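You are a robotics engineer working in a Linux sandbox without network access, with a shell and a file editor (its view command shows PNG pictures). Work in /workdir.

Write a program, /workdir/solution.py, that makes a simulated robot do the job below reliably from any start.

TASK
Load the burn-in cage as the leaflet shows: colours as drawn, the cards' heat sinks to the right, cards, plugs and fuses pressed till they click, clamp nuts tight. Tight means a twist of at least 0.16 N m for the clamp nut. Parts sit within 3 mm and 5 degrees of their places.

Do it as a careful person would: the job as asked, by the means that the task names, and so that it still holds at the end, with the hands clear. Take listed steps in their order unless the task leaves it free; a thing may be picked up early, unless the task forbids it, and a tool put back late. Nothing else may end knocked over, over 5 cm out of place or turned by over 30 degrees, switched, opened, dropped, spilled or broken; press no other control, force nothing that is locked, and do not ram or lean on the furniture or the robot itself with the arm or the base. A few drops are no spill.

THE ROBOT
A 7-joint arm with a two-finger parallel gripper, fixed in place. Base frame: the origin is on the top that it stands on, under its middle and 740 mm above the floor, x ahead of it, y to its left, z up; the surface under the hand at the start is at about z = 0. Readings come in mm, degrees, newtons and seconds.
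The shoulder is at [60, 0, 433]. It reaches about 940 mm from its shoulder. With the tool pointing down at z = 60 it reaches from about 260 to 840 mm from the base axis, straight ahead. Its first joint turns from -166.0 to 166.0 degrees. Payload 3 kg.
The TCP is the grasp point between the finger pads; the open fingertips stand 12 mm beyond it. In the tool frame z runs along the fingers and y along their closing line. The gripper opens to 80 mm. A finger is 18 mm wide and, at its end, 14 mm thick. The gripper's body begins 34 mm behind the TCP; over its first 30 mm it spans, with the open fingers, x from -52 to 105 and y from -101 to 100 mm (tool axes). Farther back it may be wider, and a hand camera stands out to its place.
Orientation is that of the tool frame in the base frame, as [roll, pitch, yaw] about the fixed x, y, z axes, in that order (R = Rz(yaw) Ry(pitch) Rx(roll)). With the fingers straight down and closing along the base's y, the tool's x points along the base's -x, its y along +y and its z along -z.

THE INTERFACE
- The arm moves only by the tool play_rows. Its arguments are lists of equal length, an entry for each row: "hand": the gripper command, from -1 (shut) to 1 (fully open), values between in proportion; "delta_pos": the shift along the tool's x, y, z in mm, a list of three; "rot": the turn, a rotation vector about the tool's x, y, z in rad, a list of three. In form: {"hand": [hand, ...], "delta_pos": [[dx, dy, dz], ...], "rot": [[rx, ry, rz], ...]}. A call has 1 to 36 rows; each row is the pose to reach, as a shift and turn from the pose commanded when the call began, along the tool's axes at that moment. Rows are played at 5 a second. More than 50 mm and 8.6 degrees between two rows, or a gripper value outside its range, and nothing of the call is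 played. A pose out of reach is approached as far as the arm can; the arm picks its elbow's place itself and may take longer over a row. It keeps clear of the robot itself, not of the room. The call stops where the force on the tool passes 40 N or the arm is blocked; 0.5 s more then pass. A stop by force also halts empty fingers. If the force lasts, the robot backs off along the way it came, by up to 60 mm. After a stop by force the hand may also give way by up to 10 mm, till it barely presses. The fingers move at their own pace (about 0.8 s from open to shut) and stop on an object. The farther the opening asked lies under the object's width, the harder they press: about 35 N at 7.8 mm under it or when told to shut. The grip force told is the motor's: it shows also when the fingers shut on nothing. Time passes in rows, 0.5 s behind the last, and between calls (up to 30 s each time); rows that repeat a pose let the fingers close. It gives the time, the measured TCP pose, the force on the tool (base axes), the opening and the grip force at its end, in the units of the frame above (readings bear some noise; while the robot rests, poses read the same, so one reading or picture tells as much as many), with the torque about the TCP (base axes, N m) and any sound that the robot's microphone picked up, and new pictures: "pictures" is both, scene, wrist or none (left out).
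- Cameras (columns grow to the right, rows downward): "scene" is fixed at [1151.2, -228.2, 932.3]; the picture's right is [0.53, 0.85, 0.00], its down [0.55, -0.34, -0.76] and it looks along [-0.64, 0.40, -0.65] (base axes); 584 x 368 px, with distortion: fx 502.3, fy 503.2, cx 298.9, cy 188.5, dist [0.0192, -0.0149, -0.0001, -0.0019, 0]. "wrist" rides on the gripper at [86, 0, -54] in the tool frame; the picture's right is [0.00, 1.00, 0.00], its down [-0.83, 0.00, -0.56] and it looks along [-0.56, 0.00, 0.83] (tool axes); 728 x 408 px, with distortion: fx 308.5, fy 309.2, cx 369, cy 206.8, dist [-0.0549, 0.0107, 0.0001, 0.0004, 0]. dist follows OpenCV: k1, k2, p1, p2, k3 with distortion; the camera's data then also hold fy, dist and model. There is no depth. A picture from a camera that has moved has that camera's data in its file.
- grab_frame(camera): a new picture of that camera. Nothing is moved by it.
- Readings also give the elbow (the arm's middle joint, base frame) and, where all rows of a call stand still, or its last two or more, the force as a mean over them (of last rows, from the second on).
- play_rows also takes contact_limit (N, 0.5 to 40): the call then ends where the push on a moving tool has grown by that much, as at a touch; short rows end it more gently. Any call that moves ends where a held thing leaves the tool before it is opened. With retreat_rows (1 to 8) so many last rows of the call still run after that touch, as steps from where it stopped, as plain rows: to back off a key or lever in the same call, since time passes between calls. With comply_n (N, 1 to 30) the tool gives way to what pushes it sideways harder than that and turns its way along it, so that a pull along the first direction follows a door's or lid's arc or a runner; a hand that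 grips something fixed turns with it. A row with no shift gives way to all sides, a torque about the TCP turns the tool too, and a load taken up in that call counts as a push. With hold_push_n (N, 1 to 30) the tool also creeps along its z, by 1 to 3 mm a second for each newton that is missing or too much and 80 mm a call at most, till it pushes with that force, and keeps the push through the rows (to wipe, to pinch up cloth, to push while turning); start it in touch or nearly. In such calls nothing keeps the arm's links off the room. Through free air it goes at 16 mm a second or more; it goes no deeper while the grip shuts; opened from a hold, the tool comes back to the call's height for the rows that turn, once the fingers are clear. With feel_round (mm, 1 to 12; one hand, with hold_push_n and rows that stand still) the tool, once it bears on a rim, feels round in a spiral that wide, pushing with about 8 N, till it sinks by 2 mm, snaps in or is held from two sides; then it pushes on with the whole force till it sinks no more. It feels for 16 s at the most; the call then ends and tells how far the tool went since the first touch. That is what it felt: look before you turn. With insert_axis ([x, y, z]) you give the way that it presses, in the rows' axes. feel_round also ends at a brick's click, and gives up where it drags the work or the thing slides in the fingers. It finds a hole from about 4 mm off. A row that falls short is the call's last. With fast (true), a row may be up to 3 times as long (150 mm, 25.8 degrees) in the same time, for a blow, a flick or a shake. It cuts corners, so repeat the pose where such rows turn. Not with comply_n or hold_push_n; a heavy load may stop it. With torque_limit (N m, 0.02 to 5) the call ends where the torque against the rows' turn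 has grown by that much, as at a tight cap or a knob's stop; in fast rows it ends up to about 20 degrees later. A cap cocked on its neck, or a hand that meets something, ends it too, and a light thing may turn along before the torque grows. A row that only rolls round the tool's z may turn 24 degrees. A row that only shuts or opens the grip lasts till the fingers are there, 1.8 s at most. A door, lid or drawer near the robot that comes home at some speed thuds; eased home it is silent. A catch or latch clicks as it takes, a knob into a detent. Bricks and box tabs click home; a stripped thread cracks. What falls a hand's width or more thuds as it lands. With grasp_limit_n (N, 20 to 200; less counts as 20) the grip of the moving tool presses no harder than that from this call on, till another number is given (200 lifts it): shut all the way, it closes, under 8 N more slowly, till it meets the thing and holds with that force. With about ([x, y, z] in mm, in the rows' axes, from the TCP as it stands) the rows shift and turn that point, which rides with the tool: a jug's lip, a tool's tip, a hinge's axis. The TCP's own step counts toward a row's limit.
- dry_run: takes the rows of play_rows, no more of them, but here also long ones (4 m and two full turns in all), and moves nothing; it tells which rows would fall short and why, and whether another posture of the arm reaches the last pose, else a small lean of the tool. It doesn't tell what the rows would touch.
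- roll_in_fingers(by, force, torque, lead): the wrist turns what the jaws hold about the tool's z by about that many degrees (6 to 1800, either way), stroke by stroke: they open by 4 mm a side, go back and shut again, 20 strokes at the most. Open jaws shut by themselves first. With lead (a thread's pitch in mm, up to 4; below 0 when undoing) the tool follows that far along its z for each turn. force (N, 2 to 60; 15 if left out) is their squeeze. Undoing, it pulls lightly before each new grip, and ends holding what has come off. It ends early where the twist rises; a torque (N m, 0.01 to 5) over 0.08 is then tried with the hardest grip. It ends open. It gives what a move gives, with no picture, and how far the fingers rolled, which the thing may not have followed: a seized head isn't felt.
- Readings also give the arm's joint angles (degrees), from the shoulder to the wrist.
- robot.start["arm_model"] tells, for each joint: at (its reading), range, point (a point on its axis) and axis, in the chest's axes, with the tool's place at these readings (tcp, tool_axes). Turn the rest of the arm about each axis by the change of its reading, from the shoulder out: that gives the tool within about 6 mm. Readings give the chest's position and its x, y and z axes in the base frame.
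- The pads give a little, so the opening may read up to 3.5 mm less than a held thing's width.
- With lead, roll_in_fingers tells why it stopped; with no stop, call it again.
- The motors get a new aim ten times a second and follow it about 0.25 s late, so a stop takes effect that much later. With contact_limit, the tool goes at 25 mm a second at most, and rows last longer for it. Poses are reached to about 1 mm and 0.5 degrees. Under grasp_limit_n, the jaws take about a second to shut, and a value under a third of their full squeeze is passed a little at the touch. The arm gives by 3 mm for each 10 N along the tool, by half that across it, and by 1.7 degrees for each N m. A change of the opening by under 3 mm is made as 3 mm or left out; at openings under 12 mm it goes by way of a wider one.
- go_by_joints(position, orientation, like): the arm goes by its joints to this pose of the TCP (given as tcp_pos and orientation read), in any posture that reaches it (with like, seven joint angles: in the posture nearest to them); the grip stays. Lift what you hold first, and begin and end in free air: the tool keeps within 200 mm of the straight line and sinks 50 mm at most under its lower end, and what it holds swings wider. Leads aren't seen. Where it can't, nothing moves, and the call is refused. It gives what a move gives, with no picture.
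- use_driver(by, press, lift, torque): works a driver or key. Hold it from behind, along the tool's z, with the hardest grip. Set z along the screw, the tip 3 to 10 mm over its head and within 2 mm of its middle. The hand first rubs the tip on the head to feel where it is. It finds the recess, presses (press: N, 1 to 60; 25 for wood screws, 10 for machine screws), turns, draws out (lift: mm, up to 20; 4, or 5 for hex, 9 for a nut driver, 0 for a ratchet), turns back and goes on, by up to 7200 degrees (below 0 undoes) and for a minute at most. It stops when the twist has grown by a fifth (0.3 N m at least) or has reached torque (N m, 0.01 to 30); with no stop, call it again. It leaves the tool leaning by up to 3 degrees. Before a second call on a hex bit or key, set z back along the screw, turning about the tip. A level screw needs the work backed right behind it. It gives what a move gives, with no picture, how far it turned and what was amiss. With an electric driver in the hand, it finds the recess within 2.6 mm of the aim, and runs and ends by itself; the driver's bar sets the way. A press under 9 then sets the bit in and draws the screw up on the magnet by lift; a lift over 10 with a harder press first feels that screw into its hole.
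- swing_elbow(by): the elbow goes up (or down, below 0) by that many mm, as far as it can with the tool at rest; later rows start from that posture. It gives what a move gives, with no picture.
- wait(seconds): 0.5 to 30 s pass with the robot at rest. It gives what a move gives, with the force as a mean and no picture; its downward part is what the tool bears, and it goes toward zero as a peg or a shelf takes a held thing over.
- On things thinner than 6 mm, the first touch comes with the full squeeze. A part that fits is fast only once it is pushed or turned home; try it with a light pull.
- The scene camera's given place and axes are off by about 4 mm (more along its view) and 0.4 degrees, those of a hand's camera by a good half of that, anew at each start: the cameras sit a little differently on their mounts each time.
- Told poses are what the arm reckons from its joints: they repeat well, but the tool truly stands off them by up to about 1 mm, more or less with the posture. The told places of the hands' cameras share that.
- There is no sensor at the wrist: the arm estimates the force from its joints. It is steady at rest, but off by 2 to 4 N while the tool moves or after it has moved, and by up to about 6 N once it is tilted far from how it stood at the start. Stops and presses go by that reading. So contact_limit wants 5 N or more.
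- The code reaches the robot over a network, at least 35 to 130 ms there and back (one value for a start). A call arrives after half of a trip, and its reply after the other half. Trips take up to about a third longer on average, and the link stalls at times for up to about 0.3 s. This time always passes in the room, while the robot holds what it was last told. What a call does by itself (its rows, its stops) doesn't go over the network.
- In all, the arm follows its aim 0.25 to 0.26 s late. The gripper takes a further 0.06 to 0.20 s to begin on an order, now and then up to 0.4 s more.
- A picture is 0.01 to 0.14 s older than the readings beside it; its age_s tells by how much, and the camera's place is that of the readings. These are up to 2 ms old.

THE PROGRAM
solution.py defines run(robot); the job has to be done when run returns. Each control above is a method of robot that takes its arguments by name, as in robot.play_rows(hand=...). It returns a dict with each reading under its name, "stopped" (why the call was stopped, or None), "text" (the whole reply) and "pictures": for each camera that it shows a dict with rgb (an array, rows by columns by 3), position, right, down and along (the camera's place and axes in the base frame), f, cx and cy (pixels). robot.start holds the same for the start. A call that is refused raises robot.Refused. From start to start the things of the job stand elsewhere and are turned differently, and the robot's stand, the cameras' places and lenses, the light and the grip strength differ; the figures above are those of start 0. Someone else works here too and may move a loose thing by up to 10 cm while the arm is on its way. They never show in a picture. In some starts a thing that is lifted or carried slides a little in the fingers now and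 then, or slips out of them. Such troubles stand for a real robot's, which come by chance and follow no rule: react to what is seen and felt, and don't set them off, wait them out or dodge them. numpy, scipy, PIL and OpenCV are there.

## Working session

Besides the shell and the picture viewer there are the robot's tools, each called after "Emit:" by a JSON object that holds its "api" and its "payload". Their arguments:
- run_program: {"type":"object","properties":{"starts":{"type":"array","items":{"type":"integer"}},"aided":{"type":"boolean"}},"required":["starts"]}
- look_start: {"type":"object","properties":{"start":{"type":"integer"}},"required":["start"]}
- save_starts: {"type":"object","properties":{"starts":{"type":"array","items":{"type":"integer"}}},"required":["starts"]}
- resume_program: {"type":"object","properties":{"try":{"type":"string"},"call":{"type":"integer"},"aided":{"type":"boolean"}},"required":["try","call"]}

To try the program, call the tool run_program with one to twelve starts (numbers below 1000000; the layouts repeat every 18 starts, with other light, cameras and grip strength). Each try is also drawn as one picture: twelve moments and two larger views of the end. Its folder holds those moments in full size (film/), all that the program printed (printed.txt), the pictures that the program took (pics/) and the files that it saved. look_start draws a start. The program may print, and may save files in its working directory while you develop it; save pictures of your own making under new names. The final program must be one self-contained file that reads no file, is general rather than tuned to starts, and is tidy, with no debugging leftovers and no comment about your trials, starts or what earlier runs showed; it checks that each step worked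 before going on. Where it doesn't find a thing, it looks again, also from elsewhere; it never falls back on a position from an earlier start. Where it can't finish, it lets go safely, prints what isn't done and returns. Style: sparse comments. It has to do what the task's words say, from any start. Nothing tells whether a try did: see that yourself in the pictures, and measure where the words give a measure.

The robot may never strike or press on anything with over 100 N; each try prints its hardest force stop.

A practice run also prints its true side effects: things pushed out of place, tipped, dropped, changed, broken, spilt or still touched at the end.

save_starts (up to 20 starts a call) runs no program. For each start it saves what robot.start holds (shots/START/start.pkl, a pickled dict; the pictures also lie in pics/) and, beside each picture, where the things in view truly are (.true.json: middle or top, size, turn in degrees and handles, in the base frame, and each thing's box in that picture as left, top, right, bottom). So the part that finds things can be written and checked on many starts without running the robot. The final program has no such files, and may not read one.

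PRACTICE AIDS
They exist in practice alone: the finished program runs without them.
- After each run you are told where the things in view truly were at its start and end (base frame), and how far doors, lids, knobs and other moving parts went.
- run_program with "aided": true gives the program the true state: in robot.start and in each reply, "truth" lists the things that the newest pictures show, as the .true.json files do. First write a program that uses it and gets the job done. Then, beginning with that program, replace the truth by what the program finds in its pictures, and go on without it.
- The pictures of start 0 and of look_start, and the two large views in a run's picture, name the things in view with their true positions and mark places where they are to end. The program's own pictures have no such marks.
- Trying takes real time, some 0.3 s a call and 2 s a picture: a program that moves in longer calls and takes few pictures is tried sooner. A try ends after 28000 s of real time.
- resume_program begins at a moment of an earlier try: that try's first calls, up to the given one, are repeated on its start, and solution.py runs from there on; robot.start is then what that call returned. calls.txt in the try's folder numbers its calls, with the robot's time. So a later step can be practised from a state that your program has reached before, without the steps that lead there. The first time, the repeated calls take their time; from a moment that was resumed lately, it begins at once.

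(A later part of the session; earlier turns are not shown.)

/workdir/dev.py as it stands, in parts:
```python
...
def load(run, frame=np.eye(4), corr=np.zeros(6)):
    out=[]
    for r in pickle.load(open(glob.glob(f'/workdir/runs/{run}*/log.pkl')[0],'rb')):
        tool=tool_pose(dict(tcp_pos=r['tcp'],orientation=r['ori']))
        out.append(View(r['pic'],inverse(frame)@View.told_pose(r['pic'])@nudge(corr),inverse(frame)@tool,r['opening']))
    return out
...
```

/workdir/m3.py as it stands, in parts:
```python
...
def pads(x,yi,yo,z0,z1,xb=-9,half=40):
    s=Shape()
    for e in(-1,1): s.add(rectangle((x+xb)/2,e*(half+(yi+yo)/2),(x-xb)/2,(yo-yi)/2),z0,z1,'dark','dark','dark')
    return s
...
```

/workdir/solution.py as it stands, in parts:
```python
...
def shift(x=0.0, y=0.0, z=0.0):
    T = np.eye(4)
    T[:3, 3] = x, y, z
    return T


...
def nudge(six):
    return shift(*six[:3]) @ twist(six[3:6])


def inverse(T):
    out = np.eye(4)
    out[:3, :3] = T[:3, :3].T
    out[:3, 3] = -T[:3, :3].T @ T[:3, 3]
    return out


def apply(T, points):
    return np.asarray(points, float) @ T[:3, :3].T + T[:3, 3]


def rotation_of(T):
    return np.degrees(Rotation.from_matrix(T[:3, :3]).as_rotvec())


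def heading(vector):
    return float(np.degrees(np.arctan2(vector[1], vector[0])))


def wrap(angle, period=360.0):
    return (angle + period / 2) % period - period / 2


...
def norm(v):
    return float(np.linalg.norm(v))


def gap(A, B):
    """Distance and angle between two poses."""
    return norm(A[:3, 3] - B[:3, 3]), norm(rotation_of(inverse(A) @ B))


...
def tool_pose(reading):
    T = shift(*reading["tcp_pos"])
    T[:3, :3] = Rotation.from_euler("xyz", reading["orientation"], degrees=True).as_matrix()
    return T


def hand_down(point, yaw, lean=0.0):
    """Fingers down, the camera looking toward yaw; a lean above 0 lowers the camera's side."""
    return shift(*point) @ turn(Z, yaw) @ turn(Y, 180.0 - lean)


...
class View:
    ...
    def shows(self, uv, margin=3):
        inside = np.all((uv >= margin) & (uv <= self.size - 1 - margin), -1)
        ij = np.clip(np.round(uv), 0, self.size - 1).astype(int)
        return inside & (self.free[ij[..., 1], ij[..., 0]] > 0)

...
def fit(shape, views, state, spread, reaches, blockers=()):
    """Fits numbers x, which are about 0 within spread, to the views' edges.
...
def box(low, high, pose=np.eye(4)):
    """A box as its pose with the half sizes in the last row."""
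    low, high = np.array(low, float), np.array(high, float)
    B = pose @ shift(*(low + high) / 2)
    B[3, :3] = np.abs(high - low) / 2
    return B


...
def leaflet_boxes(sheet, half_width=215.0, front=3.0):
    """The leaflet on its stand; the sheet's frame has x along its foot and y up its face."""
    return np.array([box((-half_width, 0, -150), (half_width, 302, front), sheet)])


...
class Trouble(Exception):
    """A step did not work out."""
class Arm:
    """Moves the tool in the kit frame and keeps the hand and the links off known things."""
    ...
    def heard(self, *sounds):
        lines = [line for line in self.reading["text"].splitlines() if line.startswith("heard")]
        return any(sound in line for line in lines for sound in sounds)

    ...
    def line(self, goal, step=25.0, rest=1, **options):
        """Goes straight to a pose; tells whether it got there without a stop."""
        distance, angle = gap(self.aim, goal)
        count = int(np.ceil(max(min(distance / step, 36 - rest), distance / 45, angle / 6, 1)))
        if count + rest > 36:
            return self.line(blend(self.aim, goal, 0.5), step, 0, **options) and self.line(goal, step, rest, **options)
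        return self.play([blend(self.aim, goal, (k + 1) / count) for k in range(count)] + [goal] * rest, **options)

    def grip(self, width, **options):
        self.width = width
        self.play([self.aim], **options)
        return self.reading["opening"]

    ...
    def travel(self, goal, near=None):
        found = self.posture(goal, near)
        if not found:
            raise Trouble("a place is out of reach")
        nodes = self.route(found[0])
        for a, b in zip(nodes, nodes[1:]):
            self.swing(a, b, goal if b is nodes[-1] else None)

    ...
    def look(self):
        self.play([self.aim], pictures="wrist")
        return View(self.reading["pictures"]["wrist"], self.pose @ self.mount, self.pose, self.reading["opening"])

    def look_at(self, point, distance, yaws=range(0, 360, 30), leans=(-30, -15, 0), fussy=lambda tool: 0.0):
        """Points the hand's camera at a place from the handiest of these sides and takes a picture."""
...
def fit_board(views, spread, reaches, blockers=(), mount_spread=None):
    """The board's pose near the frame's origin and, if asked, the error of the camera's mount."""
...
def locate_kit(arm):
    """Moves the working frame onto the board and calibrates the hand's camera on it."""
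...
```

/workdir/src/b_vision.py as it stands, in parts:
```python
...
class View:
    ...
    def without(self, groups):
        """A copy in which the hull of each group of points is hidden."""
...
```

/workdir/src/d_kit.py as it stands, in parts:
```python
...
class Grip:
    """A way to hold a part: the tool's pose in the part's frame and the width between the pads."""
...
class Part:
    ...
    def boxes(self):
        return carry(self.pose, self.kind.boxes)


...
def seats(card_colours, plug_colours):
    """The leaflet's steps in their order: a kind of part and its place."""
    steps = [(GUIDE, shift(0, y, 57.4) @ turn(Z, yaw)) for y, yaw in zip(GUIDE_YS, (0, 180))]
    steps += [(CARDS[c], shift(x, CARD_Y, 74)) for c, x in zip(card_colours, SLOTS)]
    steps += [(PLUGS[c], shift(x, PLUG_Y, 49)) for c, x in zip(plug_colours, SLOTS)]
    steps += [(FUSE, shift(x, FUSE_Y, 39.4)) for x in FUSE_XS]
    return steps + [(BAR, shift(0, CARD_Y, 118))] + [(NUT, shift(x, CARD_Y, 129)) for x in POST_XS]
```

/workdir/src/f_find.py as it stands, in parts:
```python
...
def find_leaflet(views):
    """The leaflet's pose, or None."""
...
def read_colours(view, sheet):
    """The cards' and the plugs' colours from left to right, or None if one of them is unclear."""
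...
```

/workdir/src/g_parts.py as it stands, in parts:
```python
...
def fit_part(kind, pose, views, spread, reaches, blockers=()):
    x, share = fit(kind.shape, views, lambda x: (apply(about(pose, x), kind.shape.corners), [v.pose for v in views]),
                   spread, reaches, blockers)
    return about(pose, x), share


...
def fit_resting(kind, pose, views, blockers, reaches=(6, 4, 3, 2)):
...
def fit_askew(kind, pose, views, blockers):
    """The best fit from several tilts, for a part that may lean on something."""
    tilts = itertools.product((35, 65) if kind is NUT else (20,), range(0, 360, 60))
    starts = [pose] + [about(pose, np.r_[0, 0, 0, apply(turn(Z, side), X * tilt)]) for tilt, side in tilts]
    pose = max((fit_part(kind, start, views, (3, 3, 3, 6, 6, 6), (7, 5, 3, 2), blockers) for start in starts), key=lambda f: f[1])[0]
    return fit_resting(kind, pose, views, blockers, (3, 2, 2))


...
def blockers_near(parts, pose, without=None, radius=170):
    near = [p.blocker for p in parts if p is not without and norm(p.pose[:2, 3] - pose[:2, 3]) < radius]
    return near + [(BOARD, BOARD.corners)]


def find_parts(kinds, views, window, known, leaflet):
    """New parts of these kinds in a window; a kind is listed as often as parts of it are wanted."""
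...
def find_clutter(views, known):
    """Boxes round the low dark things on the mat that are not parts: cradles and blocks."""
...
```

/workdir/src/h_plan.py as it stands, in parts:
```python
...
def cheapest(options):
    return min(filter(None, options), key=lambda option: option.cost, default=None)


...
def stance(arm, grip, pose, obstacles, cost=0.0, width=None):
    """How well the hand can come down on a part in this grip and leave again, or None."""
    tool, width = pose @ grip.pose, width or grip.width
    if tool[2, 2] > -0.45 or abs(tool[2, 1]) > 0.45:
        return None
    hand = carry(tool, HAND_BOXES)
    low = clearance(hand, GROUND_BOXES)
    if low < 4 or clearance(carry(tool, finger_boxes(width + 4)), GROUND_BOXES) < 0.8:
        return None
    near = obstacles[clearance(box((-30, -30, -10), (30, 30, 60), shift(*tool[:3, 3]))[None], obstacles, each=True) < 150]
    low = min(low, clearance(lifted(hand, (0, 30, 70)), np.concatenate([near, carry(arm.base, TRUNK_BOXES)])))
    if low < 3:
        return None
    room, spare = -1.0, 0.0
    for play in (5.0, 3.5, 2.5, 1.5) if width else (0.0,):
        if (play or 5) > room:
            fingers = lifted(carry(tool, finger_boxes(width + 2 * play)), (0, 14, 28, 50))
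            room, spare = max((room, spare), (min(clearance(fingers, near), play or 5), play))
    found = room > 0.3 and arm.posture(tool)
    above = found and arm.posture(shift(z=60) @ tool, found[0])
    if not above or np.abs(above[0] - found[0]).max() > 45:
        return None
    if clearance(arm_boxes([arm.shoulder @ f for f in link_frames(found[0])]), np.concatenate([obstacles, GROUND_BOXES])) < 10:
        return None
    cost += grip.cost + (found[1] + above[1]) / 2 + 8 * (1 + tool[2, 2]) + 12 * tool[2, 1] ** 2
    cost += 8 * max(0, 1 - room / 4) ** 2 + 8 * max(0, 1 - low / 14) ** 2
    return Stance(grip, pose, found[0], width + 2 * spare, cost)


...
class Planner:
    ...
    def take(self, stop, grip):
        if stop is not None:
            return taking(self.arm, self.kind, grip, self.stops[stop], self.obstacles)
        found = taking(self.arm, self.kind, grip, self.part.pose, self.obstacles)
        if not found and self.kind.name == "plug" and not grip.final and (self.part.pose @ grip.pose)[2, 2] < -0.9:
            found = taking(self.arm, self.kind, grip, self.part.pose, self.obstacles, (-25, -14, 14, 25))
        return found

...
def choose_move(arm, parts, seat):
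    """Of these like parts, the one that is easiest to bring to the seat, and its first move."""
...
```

```bash
cd /workdir && python3 - <<'E'
s=open('/workdir/src/h_plan.py').read()
s=s.replace("    if not above or np.abs(above[0] - found[0]).max() > 45:\n","    if not above:\n")
s=s.replace("    cost += 8 * max(0, 1 - room / 4) ** 2 + 8 * max(0, 1 - low / 14) ** 2\n","    cost += 8 * max(0, 1 - room / 4) ** 2 + 8 * max(0, 1 - low / 14) ** 2 + max(0, np.abs(above[0] - found[0]).max() - 30) / 10\n")
open('/workdir/src/h_plan.py','w').write(s)
s=open('/workdir/src/g_parts.py').read()
s=s.replace('''    pose = max((fit_part(kind, start, views, (3, 3, 3, 6, 6, 6), (7, 5, 3, 2), blockers) for start in starts), key=lambda f: f[1])[0]
    return fit_resting(kind, pose, views, blockers, (3, 2, 2))''','''    best = max((fit_part(kind, start, views, (3, 3, 3, 6, 6, 6), (7, 5, 3, 2), blockers) for start in starts), key=lambda f: f[1])[0]
    askew, level = fit_resting(kind, best, views, blockers, (3, 2, 2)), fit_resting(kind, pose, views, blockers)
    return askew if askew[1] > 1.2 * level[1] else level''')
open('/workdir/src/g_parts.py','w').write(s)
E
cat > src/i_job.py <<'E'


# ---------------------------------------------------------------- the job

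WINDOW = (-520, 520, -260, 240)
ROUND = [(-340, -10), (-210, -10), (-290, 130), (-120, 150), (60, 215), (200, 150), (350, 130), (400, -70), (270, -110), (170, -60)]
WIDER_ROUND = [(-440, 60), (-330, 40), (-250, -120), (-60, -130), (-50, 0), (50, 60), (90, -150), (180, 0), (300, 30), (320, -190),
               (460, -130), (460, 100), (280, 190)]


def up(height, pose):
    return shift(z=height) @ pose


class Job:
    def __init__(self, robot):
        self.arm = Arm(robot)
        self.steps, self.done = [], 0

    # -- looking round

    def sweep(self, places, **options):
        views = (self.arm.look_at(np.array([x, y, 15.0]), 250, **options) for x, y in places)
        return [view for view in views if view]

    def prepare(self):
        arm = self.arm
        views = locate_kit(arm) + self.sweep(ROUND, square=3)
        self.steps = seats(*self.read_leaflet(views))
        self.take_stock(views)
        racked = [part for part in arm.parts if part.kind.name == "card" and part.pose[2, 2] > 0.95]
        arm.fixtures["rack"] = np.array([box((-6, -47, -42), (6, 47, -4), part.pose) for part in racked]).reshape(-1, 4, 4)
        del arm.fixtures["unknown"]

    def read_leaflet(self, views):
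        arm, sheet = self.arm, find_leaflet(views)
        for x in (100, -50, 250, -200):
            if sheet is None:
                views = views + self.sweep([(x, 230)], yaws=(60, 90, 120, 240, 270, 300))
                sheet = find_leaflet(views)
        if sheet is None:
            raise Trouble("the leaflet was not found")
        arm.fixtures["leaflet"] = leaflet_boxes(sheet)
        readings = [found for found in (read_colours(view, sheet) for view in views) if found]
        for distance, leans in ((230, (-15, 0)), (260, (0, 15)), (210, (-30, -15)), (300, (15, 0, -15))):
            view = arm.look_at(apply(sheet, (102, 48.5, 0)), distance, range(30, 151, 15), leans, square=1)
            found = view and read_colours(view, sheet)
            if found in readings:
                return found
            readings += [found] if found else []
        if not readings:
            raise Trouble("the leaflet could not be read")
        return max(readings, key=readings.count)

    def take_stock(self, views):
        arm = self.arm
        seated = [part for part in arm.parts if part.seated]
        arm.parts = seated + find_parts([kind for kind, _ in self.steps[self.done:]], views, WINDOW, seated, arm.fixtures["leaflet"])
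        arm.fixtures["clutter"] = find_clutter(views, arm.parts)
        note("stock", [(p.kind.label, p.pose[:3, 3].round().tolist(), round(p.score, 2)) for p in arm.parts if not p.seated])

    def loose(self, kind):
        return [part for part in self.arm.parts if part.kind is kind and not part.seated]

    def search(self, kind):
        """Looks for all loose parts again, and from more places if none of this kind shows."""
        views = self.sweep(ROUND, square=3)
        self.take_stock(views)
        if not self.loose(kind):
            self.take_stock(views + self.sweep(WIDER_ROUND, leans=(-15, -30, 0)))

    def sight(self, part, views):
        """Refits a part that lies under the camera and tells how far its pose changed."""
        pose, share = fit_resting(part.kind, part.pose, views, blockers_near(self.arm.parts, part.pose, part))
        change = gap(pose, part.pose)
        note("sight", part.kind.label, pose[:3, 3], np.array(change), round(share, 2))
        if share < 0.42:
            raise Trouble(f"the {part.kind.label} is not where it was")
        part.pose = pose
        return change

    # -- picking up

    def pick(self, part, take):
        """Takes a part; gives up without a touch, for a new plan, if it lies otherwise than was planned for."""
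        arm, offset = self.arm, inverse(part.pose) @ take.tool
        arm.width = max(arm.width, take.opening)
        arm.travel(up(75, take.tool), take.joints)
        arm.width = max(take.opening, 50)
        views = [arm.look()]
        distance, angle = self.sight(part, views)
        if distance > 2.5 or angle > 6 and part.kind is not NUT:
            return False
        arm.width = take.opening
        arm.line(up(28, part.pose @ offset))
        views.append(arm.look())
        self.sight(part, views)
        tool = part.pose @ offset
        arm.line(tool, 5, contact_limit=7)
        if arm.pose[2, 3] > tool[2, 3] + 1.6:
            raise Trouble(f"the fingers met something at the {part.kind.label}")
        arm.line(tool)
        if not -3.6 < arm.grip(0) - take.grip.width < 1.5:
            raise Trouble(f"the {part.kind.label} was not gripped well")
        miss = inverse(arm.pose) @ tool
        arm.held, arm.hold = part, take.grip.pose @ inverse(nudge(np.r_[miss[0, 3], 0, miss[2, 3], 0, rotation_of(miss)[1], 0]))
        self.rise(part.kind.clear + 40)
        return True

    def rise(self, height):
        arm = self.arm
        if not arm.line(up(min(height, 20), arm.aim), 6, 0) or not arm.line(up(max(height - 20, 1), arm.aim), 20):
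            raise Trouble("the hand was stopped on its way up")

    def check_hold(self, view):
        """Refits the held part, which may have slid or turned between the pads."""
        arm = self.arm
        kind, corners = arm.held.kind, apply(inverse(arm.hold), arm.held.kind.shape.corners)
        if arm.reading["opening"] < 3:
            raise Trouble(f"the {kind.label} slipped out")
        x, share = fit(kind.shape, [view], lambda x: (apply(view.tool @ nudge(x), corners), [view.pose]),
                       (1.5, 0.3, 1.5, 0.3, 2.0, 0.3), (8, 5, 3, 2, 2))
        note("hold", kind.label, x, round(share, 2))
        if share > 0.45:
            arm.hold = arm.hold @ inverse(nudge(x))

    # -- setting down

    def held_pose(self):
        return self.arm.pose @ inverse(self.arm.hold)

    def let_go(self, opening, pose):
        arm = self.arm
        arm.grip(opening)
        arm.held.pose, arm.held = pose, None

    def set_down(self, put, rest):
        arm = self.arm
        arm.travel(up(45, put.tool), put.joints)
        self.check_hold(arm.look())
        arm.line(up(12, put.pose) @ arm.hold)
        arm.line(up(-2, put.pose) @ arm.hold, 1.5, contact_limit=5)
        landed = self.held_pose()
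        note("set down", landed[:3, 3] - put.pose[:3, 3])
        if landed[2, 3] > put.pose[2, 3] + 4:
            raise Trouble("something lies where a part was to be set down")
        self.let_go(put.opening, shift(*(landed - put.pose)[:2, 3]) @ rest)
        self.rise(45)

    def true_seat(self, view, seat):
        """The seat as this view of the board shows it."""
        arm = self.arm
        view = view.without([apply(self.held_pose(), arm.held.kind.shape.corners)] if arm.held else [])
        origin, _, share = fit_board([view], (1, 1, 0.4, 0.02, 0.02, 0.3), (4, 3, 2, 2), [p.blocker for p in arm.parts if p.seated])
        note("board", (origin @ seat - seat)[:3, 3], rotation_of(origin)[2].round(2), round(share, 2))
        return origin @ seat if share > 0.4 else seat

    def set_in(self, put, seat):
        """Lowers the held part into its place, lets go and rises."""
        arm, kind = self.arm, self.arm.held.kind
        turned = inverse(up(kind.proud, seat)) @ put.pose
        arm.travel(up(kind.clear + 55, seat) @ turned @ arm.hold, put.joints)
        view = arm.look()
        self.check_hold(view)
        target = self.true_seat(view, seat)
        for attempt in range(4):
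            arm.line(up(kind.clear + 12, target) @ turned @ arm.hold, 12)
            view = arm.look()
            self.check_hold(view)
            target = self.true_seat(view, seat)
            arm.line(up(kind.clear + 4, target) @ turned @ arm.hold, 5)
            arm.line(up(kind.proud - 4, target) @ turned @ arm.hold, 2.5, contact_limit=7)
            height = self.held_pose()[2, 3] - target[2, 3]
            note("set in", kind.label, (self.held_pose() - target)[:3, 3])
            if height < kind.proud + 2:
                break
        else:
            raise Trouble(f"the {kind.label} did not go in")
        if kind is NUT:
            self.tighten(target)
        self.let_go(put.opening, up(height, seat) @ turned)
        self.rise(25)
        return target

    def press(self, part, seat):
        """Presses a part that has been set in with the shut fingers till it clicks."""
        arm, top = self.arm, part.kind.boxes[:, 2, 3] + part.kind.boxes[:, 3, 2]
        obstacles, options = arm.obstacles(without=part), []
        for yaw, lean in itertools.product(range(0, 360, 15), (0, -8, 8)):
            option = stance(arm, Grip(hand_down((0, 0, top.max() + 12 + abs(lean) / 8), yaw, lean), 0, abs(lean) / 3, True), seat, obstacles)
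            if option:
                option.cost += gap(option.tool, arm.aim)[1] / 20
                options.append(option)
        way = cheapest(options)
        if not way:
            raise Trouble(f"there is no room to press the {part.kind.label}")
        arm.grip(0)
        above = up(part.kind.proud + 12, way.tool)
        if gap(above, arm.aim)[1] > 10:
            arm.travel(up(40, way.tool), way.joints)
        arm.line(above, 10)
        arm.line(up(-3, way.tool), 2, contact_limit=6)
        note("touch", arm.pose[2, 3] - way.tool[2, 3])
        for force in (12, 18, 24, 30, 35):
            arm.line(up(-14, way.tool), 1, 0, contact_limit=force)
            note("press", force, arm.pose[2, 3] - way.tool[2, 3], arm.heard("snap", "click"))
            if arm.heard("snap", "click"):
                break
            arm.line(up(1, arm.pose))
        else:
            raise Trouble(f"the {part.kind.label} did not click")
        arm.line(up(35, way.tool), 12)

    def tighten(self, seat):
        arm = self.arm
        for _ in range(6):
            arm.reading = arm.robot.roll_in_fingers(by=1800, force=20, torque=0.25, lead=1.0)
            arm.aim = arm.pose
            note("rolled", arm.reading["text"], self.held_pose()[:3, 3])
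            if "twist" in arm.reading["text"]:
                break

    # -- the steps

    def advance(self, kind, seat):
        """Makes one move toward a step's end and tells whether the step is done."""
        arm = self.arm
        part, move = choose_move(arm, self.loose(kind), seat)
        if not move:
            raise Trouble(f"no {kind.label} was found within reach")
        note("move", kind.label, round(move.cost), describe(move.take), describe(move.put))
        if not self.pick(part, move.take):
            return False
        if move.rest is not None:
            self.set_down(move.put, move.rest)
            return False
        target = self.set_in(move.put, seat)
        if kind.name in ("card", "plug", "fuse"):
            self.press(part, target)
        part.pose, part.seated = seat, True
        return True

    def work(self):
        if not self.steps:
            self.prepare()
        while self.done < len(self.steps):
            kind, seat = self.steps[self.done]
            for _ in range(12):
                checkpoint(self)
                if self.advance(kind, seat):
                    break
            else:
                raise Trouble("too many moves")
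            self.done += 1


def run(robot):
    job = Job(robot)
    restore(job)
    try:
        job.work()
    except Trouble as trouble:
        print("Not done:", trouble, job.done)
E
cat > hook.py <<'E'


import pickle as _pickle, time as _time, base64 as _b64, traceback as _tb
np.set_printoptions(suppress=True, precision=2, linewidth=220)
_KINDS = {k.label: k for k in [GUIDE, FUSE, BAR, NUT, *CARDS.values(), *PLUGS.values()]}
class _Spy:
    def __init__(s, robot):
        s._r, s.Refused, s.start, s.log, s.states, s.bases = robot, robot.Refused, dict(robot.start), [], {}, {}
        if 'arm_model' not in s.start:
            s.start['arm_model'] = dict(range=[[-164.0, 164.0], [-99.0, 99.0], [-164.0, 164.0], [6.0, 174.0], [-164.0, 164.0], [-33.0, 179.0], [-209.0, 119.0]], point=[[60., 0, 0]])
        s.log.append(('start', {}, s._lean(s.start))); s.f = open('trace.txt', 'w'); s.arm = None; s.n = _FIRST
    def _lean(s, r):
        r = dict(r); r['pictures'] = {k: {a: (cv2.imencode('.png', b)[1] if a == 'rgb' else b) for a, b in p.items()} for k, p in (r.get('pictures') or {}).items()}
        return r
    def __getattr__(s, name):
        def call(**kw):
            s.n += 1
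            try: r = getattr(s._r, name)(**kw)
            except s.Refused as e:
                s.log.append((name, kw, str(e))); print(s.n, name, 'REFUSED', e, file=s.f, flush=True); raise
            s.log.append((name, kw, s._lean(r)))
            a = s.arm
            if a and r.get('pictures'): s.bases[s.n] = (len(s.log) - 1, _dump(a))
            if 'tcp_pos' in r:
                P = (a.base if a else np.eye(4)) @ tool_pose(r)
                extra = [l for l in r['text'].split('\n') if not l.startswith(('chest', 'elbow', 'joints allow', 'tcp_pos', 'orientation', 'time', 'contact_force', 'torque', 'opening', 'grip_force', 'joint angles', 'mean force', 'pictures', 'truth'))]
                opts = {k: v for k, v in kw.items() if k not in ('hand', 'delta_pos', 'rot', 'position', 'orientation', 'like')}
                print(s.n, name[:4], f"t{r['time']:.0f}", P[:3, 3].round(1), 'F', np.round((a.base[:3, :3] if a else np.eye(3)) @ r['contact_force'], 0), 'o', r['opening'], 'q', np.round(r['joint angles']).astype(int), opts or '', '; '.join(extra)[:300], file=s.f, flush=True)
                if r.get('truth') and a and r.get('pictures') and a.parts:
                    things = r['truth']['things'] if isinstance(r['truth'], dict) and 'things' in r['truth'] else r['truth']
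                    try:
                        t = min(things, key=lambda t: norm(apply(a.base, t['centre']) - P[:3, 3]))
                        print('  T', t['name'], apply(a.base, t['centre']).round(1), round(wrap(t['yaw'] + heading(a.base[:, 0]))), t['tilt'], file=s.f, flush=True)
                    except Exception as e: print('  T?', e, file=s.f)
            return r
        return call
    def note(s, *a):
        print('#', *a, file=s.f, flush=True)
def note(*a):
    if _SPY: _SPY.note(*a)
def describe(st):
    T = st.tool; return f"{T[:3,3].round().astype(int).tolist()} yaw{heading(np.cross(T[:3,1],Z)*-1):.0f} lean{np.degrees(np.arcsin(-T[2,0])):.0f}/{np.degrees(np.arcsin(T[2,1])):.0f} w{st.grip.width:.0f}+{st.opening-st.grip.width:.0f} c{st.cost:.1f}"
def _dump(a):
    d = {k: v for k, v in vars(a).items() if k not in ('robot', 'reading', 'parts', 'held')}
    d['parts'] = [{**vars(p), 'kind': p.kind.label} for p in a.parts]
    d['held'] = a.parts.index(a.held) if a.held in a.parts else None
    return copy.deepcopy(d)
def _load(a, d):
    d = dict(d); parts = []
    for v in d.pop('parts'):
        p = Part(_KINDS[v['kind']], v['pose']); vars(p).update({**v, 'kind': p.kind}); parts.append(p)
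    held = d.pop('held'); vars(a).update(d); a.parts = parts; a.held = None if held is None else parts[held]
def checkpoint(job):
    _SPY.states[_SPY.n] = dict(arm=_dump(job.arm), steps=[k.colour for k, _ in job.steps[2:14]], done=job.done)
    note('CHECKPOINT', _SPY.n, 'step', job.done)
def restore(job):
    if _STATE:
        d = _pickle.loads(_b64.b64decode(_STATE)); _load(job.arm, d['arm']); job.done = d['done']; job.steps = seats(d['steps'][:6], d['steps'][6:])
        job.arm.fixtures['cage'] = CAGE_BOXES
_SPY = None
_Arm_init = Arm.__init__
def _init(self, robot):
    _Arm_init(self, robot)
    if isinstance(robot, _Spy): robot.arm = self
Arm.__init__ = _init
_run = run
def run(robot):
    global _SPY
    _SPY = _Spy(robot); t = _time.process_time()
    try: _run(_SPY)
    except Exception: print(_tb.format_exc()[-900:])
    finally:
        _SPY.f.close(); _pickle.dump(_SPY.log, open('log.pkl', 'wb')); _pickle.dump((_SPY.states, _SPY.bases), open('states.pkl', 'wb')); print('calls', _SPY.n, 'cpu', round(_time.process_time() - t))
_STATE, _FIRST = None, 0
E
cat > build.py <<'E'
import sys,glob,pickle,base64
s=''.join(open(f).read() for f in sorted(glob.glob('/workdir/src/*.py')))+open('/workdir/hook.py').read()
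if len(sys.argv)>2:
    st=pickle.load(open(f'/workdir/runs/{sys.argv[1]}/states.pkl','rb'))[0][int(sys.argv[2])]
    s+=f'_STATE,_FIRST={base64.b64encode(pickle.dumps(st))!r},{sys.argv[2]}\n'
for f in sys.argv[3:]: s+=open(f).read()
open('/workdir/solution.py','w').write(s); compile(s,'s','exec')
E
python3 build.py
```

```text
(no output)
```

Emit:
{"api": "run_program", "payload": {"starts": [1], "aided": true}}

```text
start 1: the program ran to its end; ended at 526 s after 315 calls; force stops 0; side effects: none; picture: runs/008_start1/film.png
truly, at the start (base frame, mm): card guide middle [97.0, 383.0, 33.0], turned 0.0 degrees; card guide middle [97.0, 439.0, 33.0], turned 180.0 degrees; hold-down bar middle [615.0, 357.0, 20.0], turned 0.0 degrees; red driver card middle [110.0, 305.0, 50.0], turned 0.0 degrees; red load plug middle [585.0, 191.0, 16.0], turned -130.0 degrees; blue driver card middle [2.0, 305.0, 50.0], turned 0.0 degrees; blue load plug middle [643.0, 270.0, 16.0], turned -142.0 degrees; yellow driver card middle [146.0, 305.0, 50.0], turned 0.0 degrees; yellow load plug middle [542.0, 195.0, 16.0], turned 116.0 degrees; yellow driver card middle [38.0, 305.0, 50.0], turned 0.0 degrees; yellow load plug middle [594.0, 319.0, 16.0], turned -91.0 degrees; red driver card middle [182.0, 305.0, 50.0], turned 0.0 degrees; red load plug middle [530.0, 277.0, 23.0], turned 0.0 degrees; blue driver card middle [74.0, 305.0, 50.0], turned 0.0 degrees; blue load plug middle [630.0, 215.0, 23.0], turned 0.0 degrees; cartridge fuse middle [728.0, 186.0, 13.0], turned 132.0 degrees
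truly, at the end (base frame, mm): card guide middle [355.0, 366.0, 57.0], turned -180.0 degrees; card guide middle [355.0, 282.0, 57.0], turned 0.0 degrees; hold-down bar middle [615.0, 357.0, 20.0], turned 0.0 degrees; red driver card middle [405.0, 324.0, 74.0], turned 0.0 degrees; red load plug middle [585.0, 191.0, 16.0], turned -126.0 degrees; blue driver card middle [309.0, 325.0, 74.0], turned 0.0 degrees; blue load plug middle [643.0, 270.0, 16.0], turned -133.0 degrees; yellow driver card middle [373.0, 324.0, 74.0], turned 0.0 degrees; yellow load plug middle [542.0, 195.0, 16.0], turned 111.0 degrees; yellow driver card middle [341.0, 325.0, 74.0], turned 0.0 degrees; yellow load plug middle [594.0, 319.0, 16.0], turned -87.0 degrees; red driver card middle [276.0, 325.0, 74.0], turned 0.0 degrees; red load plug middle [275.0, 247.0, 50.0], turned 0.0 degrees; blue driver card middle [437.0, 324.0, 74.0], turned 0.0 degrees; blue load plug middle [630.0, 215.0, 23.0], turned 0.0 degrees; cartridge fuse middle [728.0, 186.0, 13.0], turned 132.0 degrees
Not done: the red plug did not click 8
calls 315 cpu 63
```

```bash
cd /workdir; grep -n '^#\|^  T' runs/008_start1/trace.txt | sed 's/  */ /g' | cut -d: -f2- | cut -c1-150 | tail -n +2 | head -150
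```

```text
# CHECKPOINT 38 step 0
# move guide 1 [-259, 151, 56] yaw180 lean-0/-0 w12+10 c0.7 [0, -5, 80] yaw-0 lean-0/0 w12+10 c0.0
 T card guide [-258.9 151.3 33. ] -180 0
# sight guide [-258.64 151.06 33.05] [0.14 0.09] 0.88
 T card guide [-258.9 151.3 33. ] -180 0
# sight guide [-259. 151.21 33.15] [0.4 0.05] 0.84
 T card guide [ -0.3 -4.6 134. ] 0 0
# hold guide [ 0.11 -0.06 -0.08 -0.01 -0.26 0.04] 0.68
# board [ 0.33 -0.05 -0.09] -0.02 0.96
 T card guide [-0.3 -4.6 90. ] 0 0
# hold guide [ 0.01 -0.01 -0.01 -0.01 -0.03 0.01] 0.68
# board [ 0.26 -0.09 -0.15] 0.05 0.95
# set in guide [0.03 0.23 0.19]
# CHECKPOINT 61 step 1
# move guide 7 [-258, 95, 61] yaw-180 lean0/0 w12+5 c5.8 [0, 79, 85] yaw-0 lean-0/0 w12+10 c1.0
 T card guide [-258.7 95.3 33. ] 0 0
# sight guide [-258.66 95.35 33.04] [0.22 0.06] 0.88
 T card guide [-258.7 95.3 33. ] 0 0
# sight guide [-258.78 95.25 33.15] [0.19 0.07] 0.88
 T card guide [ -0.6 79.4 134. ] -180 0
# hold guide [ 0.08 0.11 -0.19 0.01 -0.05 0.22] 0.76
# board [-0.06 0.3 -0.09] 0.04 0.95
 T card guide [-1.6 79.4 90. ] -180 0
# hold guide [ 0.01 -0.01 0.01 0.01 -0.03 0.07] 0.7
# board [ 0.08 -0.31 0.08] 0.14 0.94
# set in guide [-0.06 0.11 -0.55]
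# CHECKPOINT 84 step 2
# move red card 6 [-174, 18, 93] yaw-0 lean0/-0 w40+10 c3.0 [-80, 37, 123] yaw-0 lean-0/0 w40+10 c3.0
 T red driver card [-173.4 17.7 50. ] 0 1
# sight red card [-173.97 17.42 49.98] [0.31 0.08] 0.75
 T red driver card [-173.4 17.7 50. ] 0 1
# sight red card [-173.99 17.49 49.96] [0.08 0.1 ] 0.79
 T red driver card [-79.4 37.1 169. ] 0 1
# hold red card [-0.48 0.04 0.42 -0.01 0.81 -0.02] 0.9
# board [ 0.06 -0.03 -0.06] 0.07 0.82
 T red driver card [-79.4 37.1 126. ] 0 1
# hold red card [ 0.08 0.05 -0. 0.01 -0.03 -0.03] 0.88
# board [-0.13 -0.19 -0.24] 0.02 0.88
# set in red card [0.56 0.94 4.59]
# touch 5.442060083535424
# press 12 4.142060083535441 False
# press 18 0.5420600835354321 True
# CHECKPOINT 113 step 3
# move blue card 1 [-355, 17, 89] yaw-90 lean0/0 w12+10 c0.3 [-48, 37, 118] yaw-90 lean-0/0 w12+7 c1.1
 T blue driver card [-353.4 16.9 50. ] 0 1
# sight blue card [-354.28 16.61 49.99] [0.75 0.45] 0.89
 T blue driver card [-353.4 16.9 50. ] 0 1
# sight blue card [-354.7 16.82 49.72] [0.54 0.89] 0.92
 T blue driver card [-46.4 37.2 168. ] 0 1
# hold blue card [-0.2 0.04 0.12 0.2 -0.14 0.05] 0.86
# board [-0.4 -0.65 -0.42] -0.14 0.81
 T blue driver card [-47.4 36.2 125. ] 0 0
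# hold blue card [ 0.65 -0.01 -0.57 0.18 0.79 -0. ] 0.99
# board [-0.41 -0.17 -0.79] -0.17 0.77
# set in blue card [ 0.3 -0.27 6.26]
# touch 6.593853671467642
# press 12 4.193853671467636 False
# press 18 1.0938536714676275 True
# CHECKPOINT 141 step 4
# move yellow card 2 [-319, 17, 89] yaw-90 lean-0/0 w12+10 c0.5 [-16, 37, 118] yaw-90 lean-0/0 w12+7 c1.1
 T yellow driver card [-317.4 17.1 50. ] 0 1
# sight yellow card [-318.27 16.61 49.98] [0.78 0.52] 0.8
 T yellow driver card [-317.4 17.1 50. ] 0 1
# sight yellow card [-318.1 16.51 49.99] [0.2 0.13] 0.86
 T yellow driver card [-15.4 38.3 169. ] 0 1
# hold yellow card [-0.24 0.07 0.11 -0.24 -0.12 0.18] 0.84
# board [-0.27 -0.55 -0.52] -0.09 0.8
 T yellow driver card [-15.4 37.3 124. ] 0 1
# hold yellow card [ 0.44 -0.05 -0.42 -0.32 0.69 0.04] 0.93
# board [-0.19 -0.18 -0.48] -0.09 0.76
# set in yellow card [-0.09 -0. 5.78]
# touch 6.08147242689931
# press 12 4.381472426899322 False
# press 18 4.181472426899305 False
# press 24 0.7814724268993132 True
# CHECKPOINT 173 step 5
# move yellow card 6 [-210, 18, 94] yaw180 lean-0/0 w40+10 c3.2 [16, 37, 123] yaw-180 lean-0/0 w40+10 c3.0
 T yellow driver card [-209.4 17.5 50. ] 0 1
# sight yellow card [-210.67 17.41 49.99] [0.42 0.34] 0.85
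 T yellow driver card [-209.4 17.5 50. ] 0 1
# sight yellow card [-210.73 17.41 49.9 ] [0.11 0.01] 0.86
 T yellow driver card [ 17.6 37.5 168. ] 0 1
# hold yellow card [-0.42 0.01 0.03 -0.11 0.54 0.1 ] 0.75
# board [-0.26 1.05 0.04] -0.17 0.74
 T yellow driver card [ 17.6 38.5 125. ] 0 0
# hold yellow card [-0.69 0.02 0.24 0.05 1.64 0.06] 0.87
# board [-0.42 0.68 0.06] -0.1 0.79
# set in yellow card [-0.23 -0.29 5.21]
# touch 6.143441968819033
# press 12 3.9434419688190445 False
# press 18 0.14344196881904736 True
# CHECKPOINT 202 step 6
# move red card 2 [-247, 17, 89] yaw-89 lean-0/0 w12+10 c0.4 [48, 37, 118] yaw-90 lean-0/0 w12+7 c1.1
 T red driver card [-245.4 17.4 50. ] 0 1
# sight red card [-246.26 17.08 49.99] [0.42 0.69] 0.89
 T red driver card [-245.4 17.4 50. ] 0 1
# sight red card [-246.17 17.09 49.97] [0.09 0.13] 0.87
 T red driver card [ 48.6 37.6 168. ] 0 0
# hold red card [-0.12 -0.03 0.47 -0.26 -0.35 0.05] 1.0
# board [-0.4 -0.64 -0.44] -0.05 0.77
 T red driver card [ 48.6 36.6 125. ] 0 0
# hold red card [ 0.13 -0.03 -0.15 -0.04 0.08 0.05] 0.97
# board [-0.37 0.05 -0.4 ] -0.04 0.72
# set in red card [0.26 0.24 5.35]
# touch 6.101069140337984
# press 12 4.101069140337984 False
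# press 18 3.7010691403380065 False
# press 24 0.601069140337998 True
# CHECKPOINT 234 step 7
# move blue card 7 [-283, 17, 94] yaw-180 lean-0/-0 w40+10 c3.6 [80, 37, 123] yaw-180 lean-0/0 w40+10 c3.0
 T blue driver card [-281.4 17.2 50. ] 0 1
# sight blue card [-282.51 17.17 49.99] [0.18 0.22] 0.71
 T blue driver card [-281.4 17.2 50. ] 0 1
# sight blue card [-282.55 17.22 50.03] [0.07 0.01] 0.71
 T blue driver card [ 80.6 36.7 168. ] 0 1
# hold blue card [-0.06 0. 0.02 -0.04 0.72 0.03] 0.71
# board [-0.53 1.04 0.16] -0.25 0.86
 T blue driver card [ 80.6 37.7 125. ] 0 0
# hold blue card [-0.76 0.02 0.28 -0.1 1.51 -0.02] 0.79
# board [-0.3 1.14 -0.09] -0.09 0.76
# set in blue card [-0.42 0.39 4.75]
# touch 6.188363237238278
# press 12 3.6883632372382777 False
# press 18 0.2883632372382863 True
# CHECKPOINT 263 step 8
# move red plug 16 [179, -9, 38] yaw-0 lean18/0 w24+10 c0.4 [183, -18, 38] yaw30 lean18/0 w24+10 c0.5
 T red load plug [174.8 -8.9 23. ] 0 0
# sight red plug [175.42 -9.51 23.01] [0.71 0.08] 0.84
 T red load plug [174.8 -8.9 23. ] 0 0
# sight red plug [175.48 -9.43 23.02] [0.1 0.17] 0.92
 T red load plug [179.8 -19.8 68. ] 30 0
# hold red plug [ 1.24 0.05 -0.26 -0.04 -1.78 0.03] 0.83
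# set down [-0.09 -0.15 0.54]
# CHECKPOINT 282 step 8
# move red plug 1 [181, -22, 42] yaw-60 lean8/0 w16+10 c0.1 [-80, -42, 72] yaw-90 lean8/0 w16+10 c0.6
 T red load plug [178.8 -19.9 23. ] 30 0
# sight red plug [179.76 -21.24 23.74] [1.33 1.32] 1.0
 T red load plug [178.8 -19.9 23. ] 30 0
# sight red plug [179.52 -21. 23.02] [0.8 1.31] 0.93
 T red load plug [-80.1 -39.9 112. ] 0 0
# hold red plug [ 0.79 0. 0.17 -0. -0.95 0.01] 0.71
# board [-0.08 -0.57 -0.55] -0.03 0.86
 T red load plug [-80.1 -38.9 69. ] 0 1
# hold red plug [ 0.5 0.05 -0.41 -0.03 0.07 0.03] 0.82
# board [ 0.39 -0.9 -0.54] 0.0 0.87
# set in red plug [-0.34 -0.89 2.03]
# touch 2.1379334743579363
# press 12 2.1379334743579363 False
# press 18 1.7379334743579449 False
# press 24 2.037933474357942 False
```

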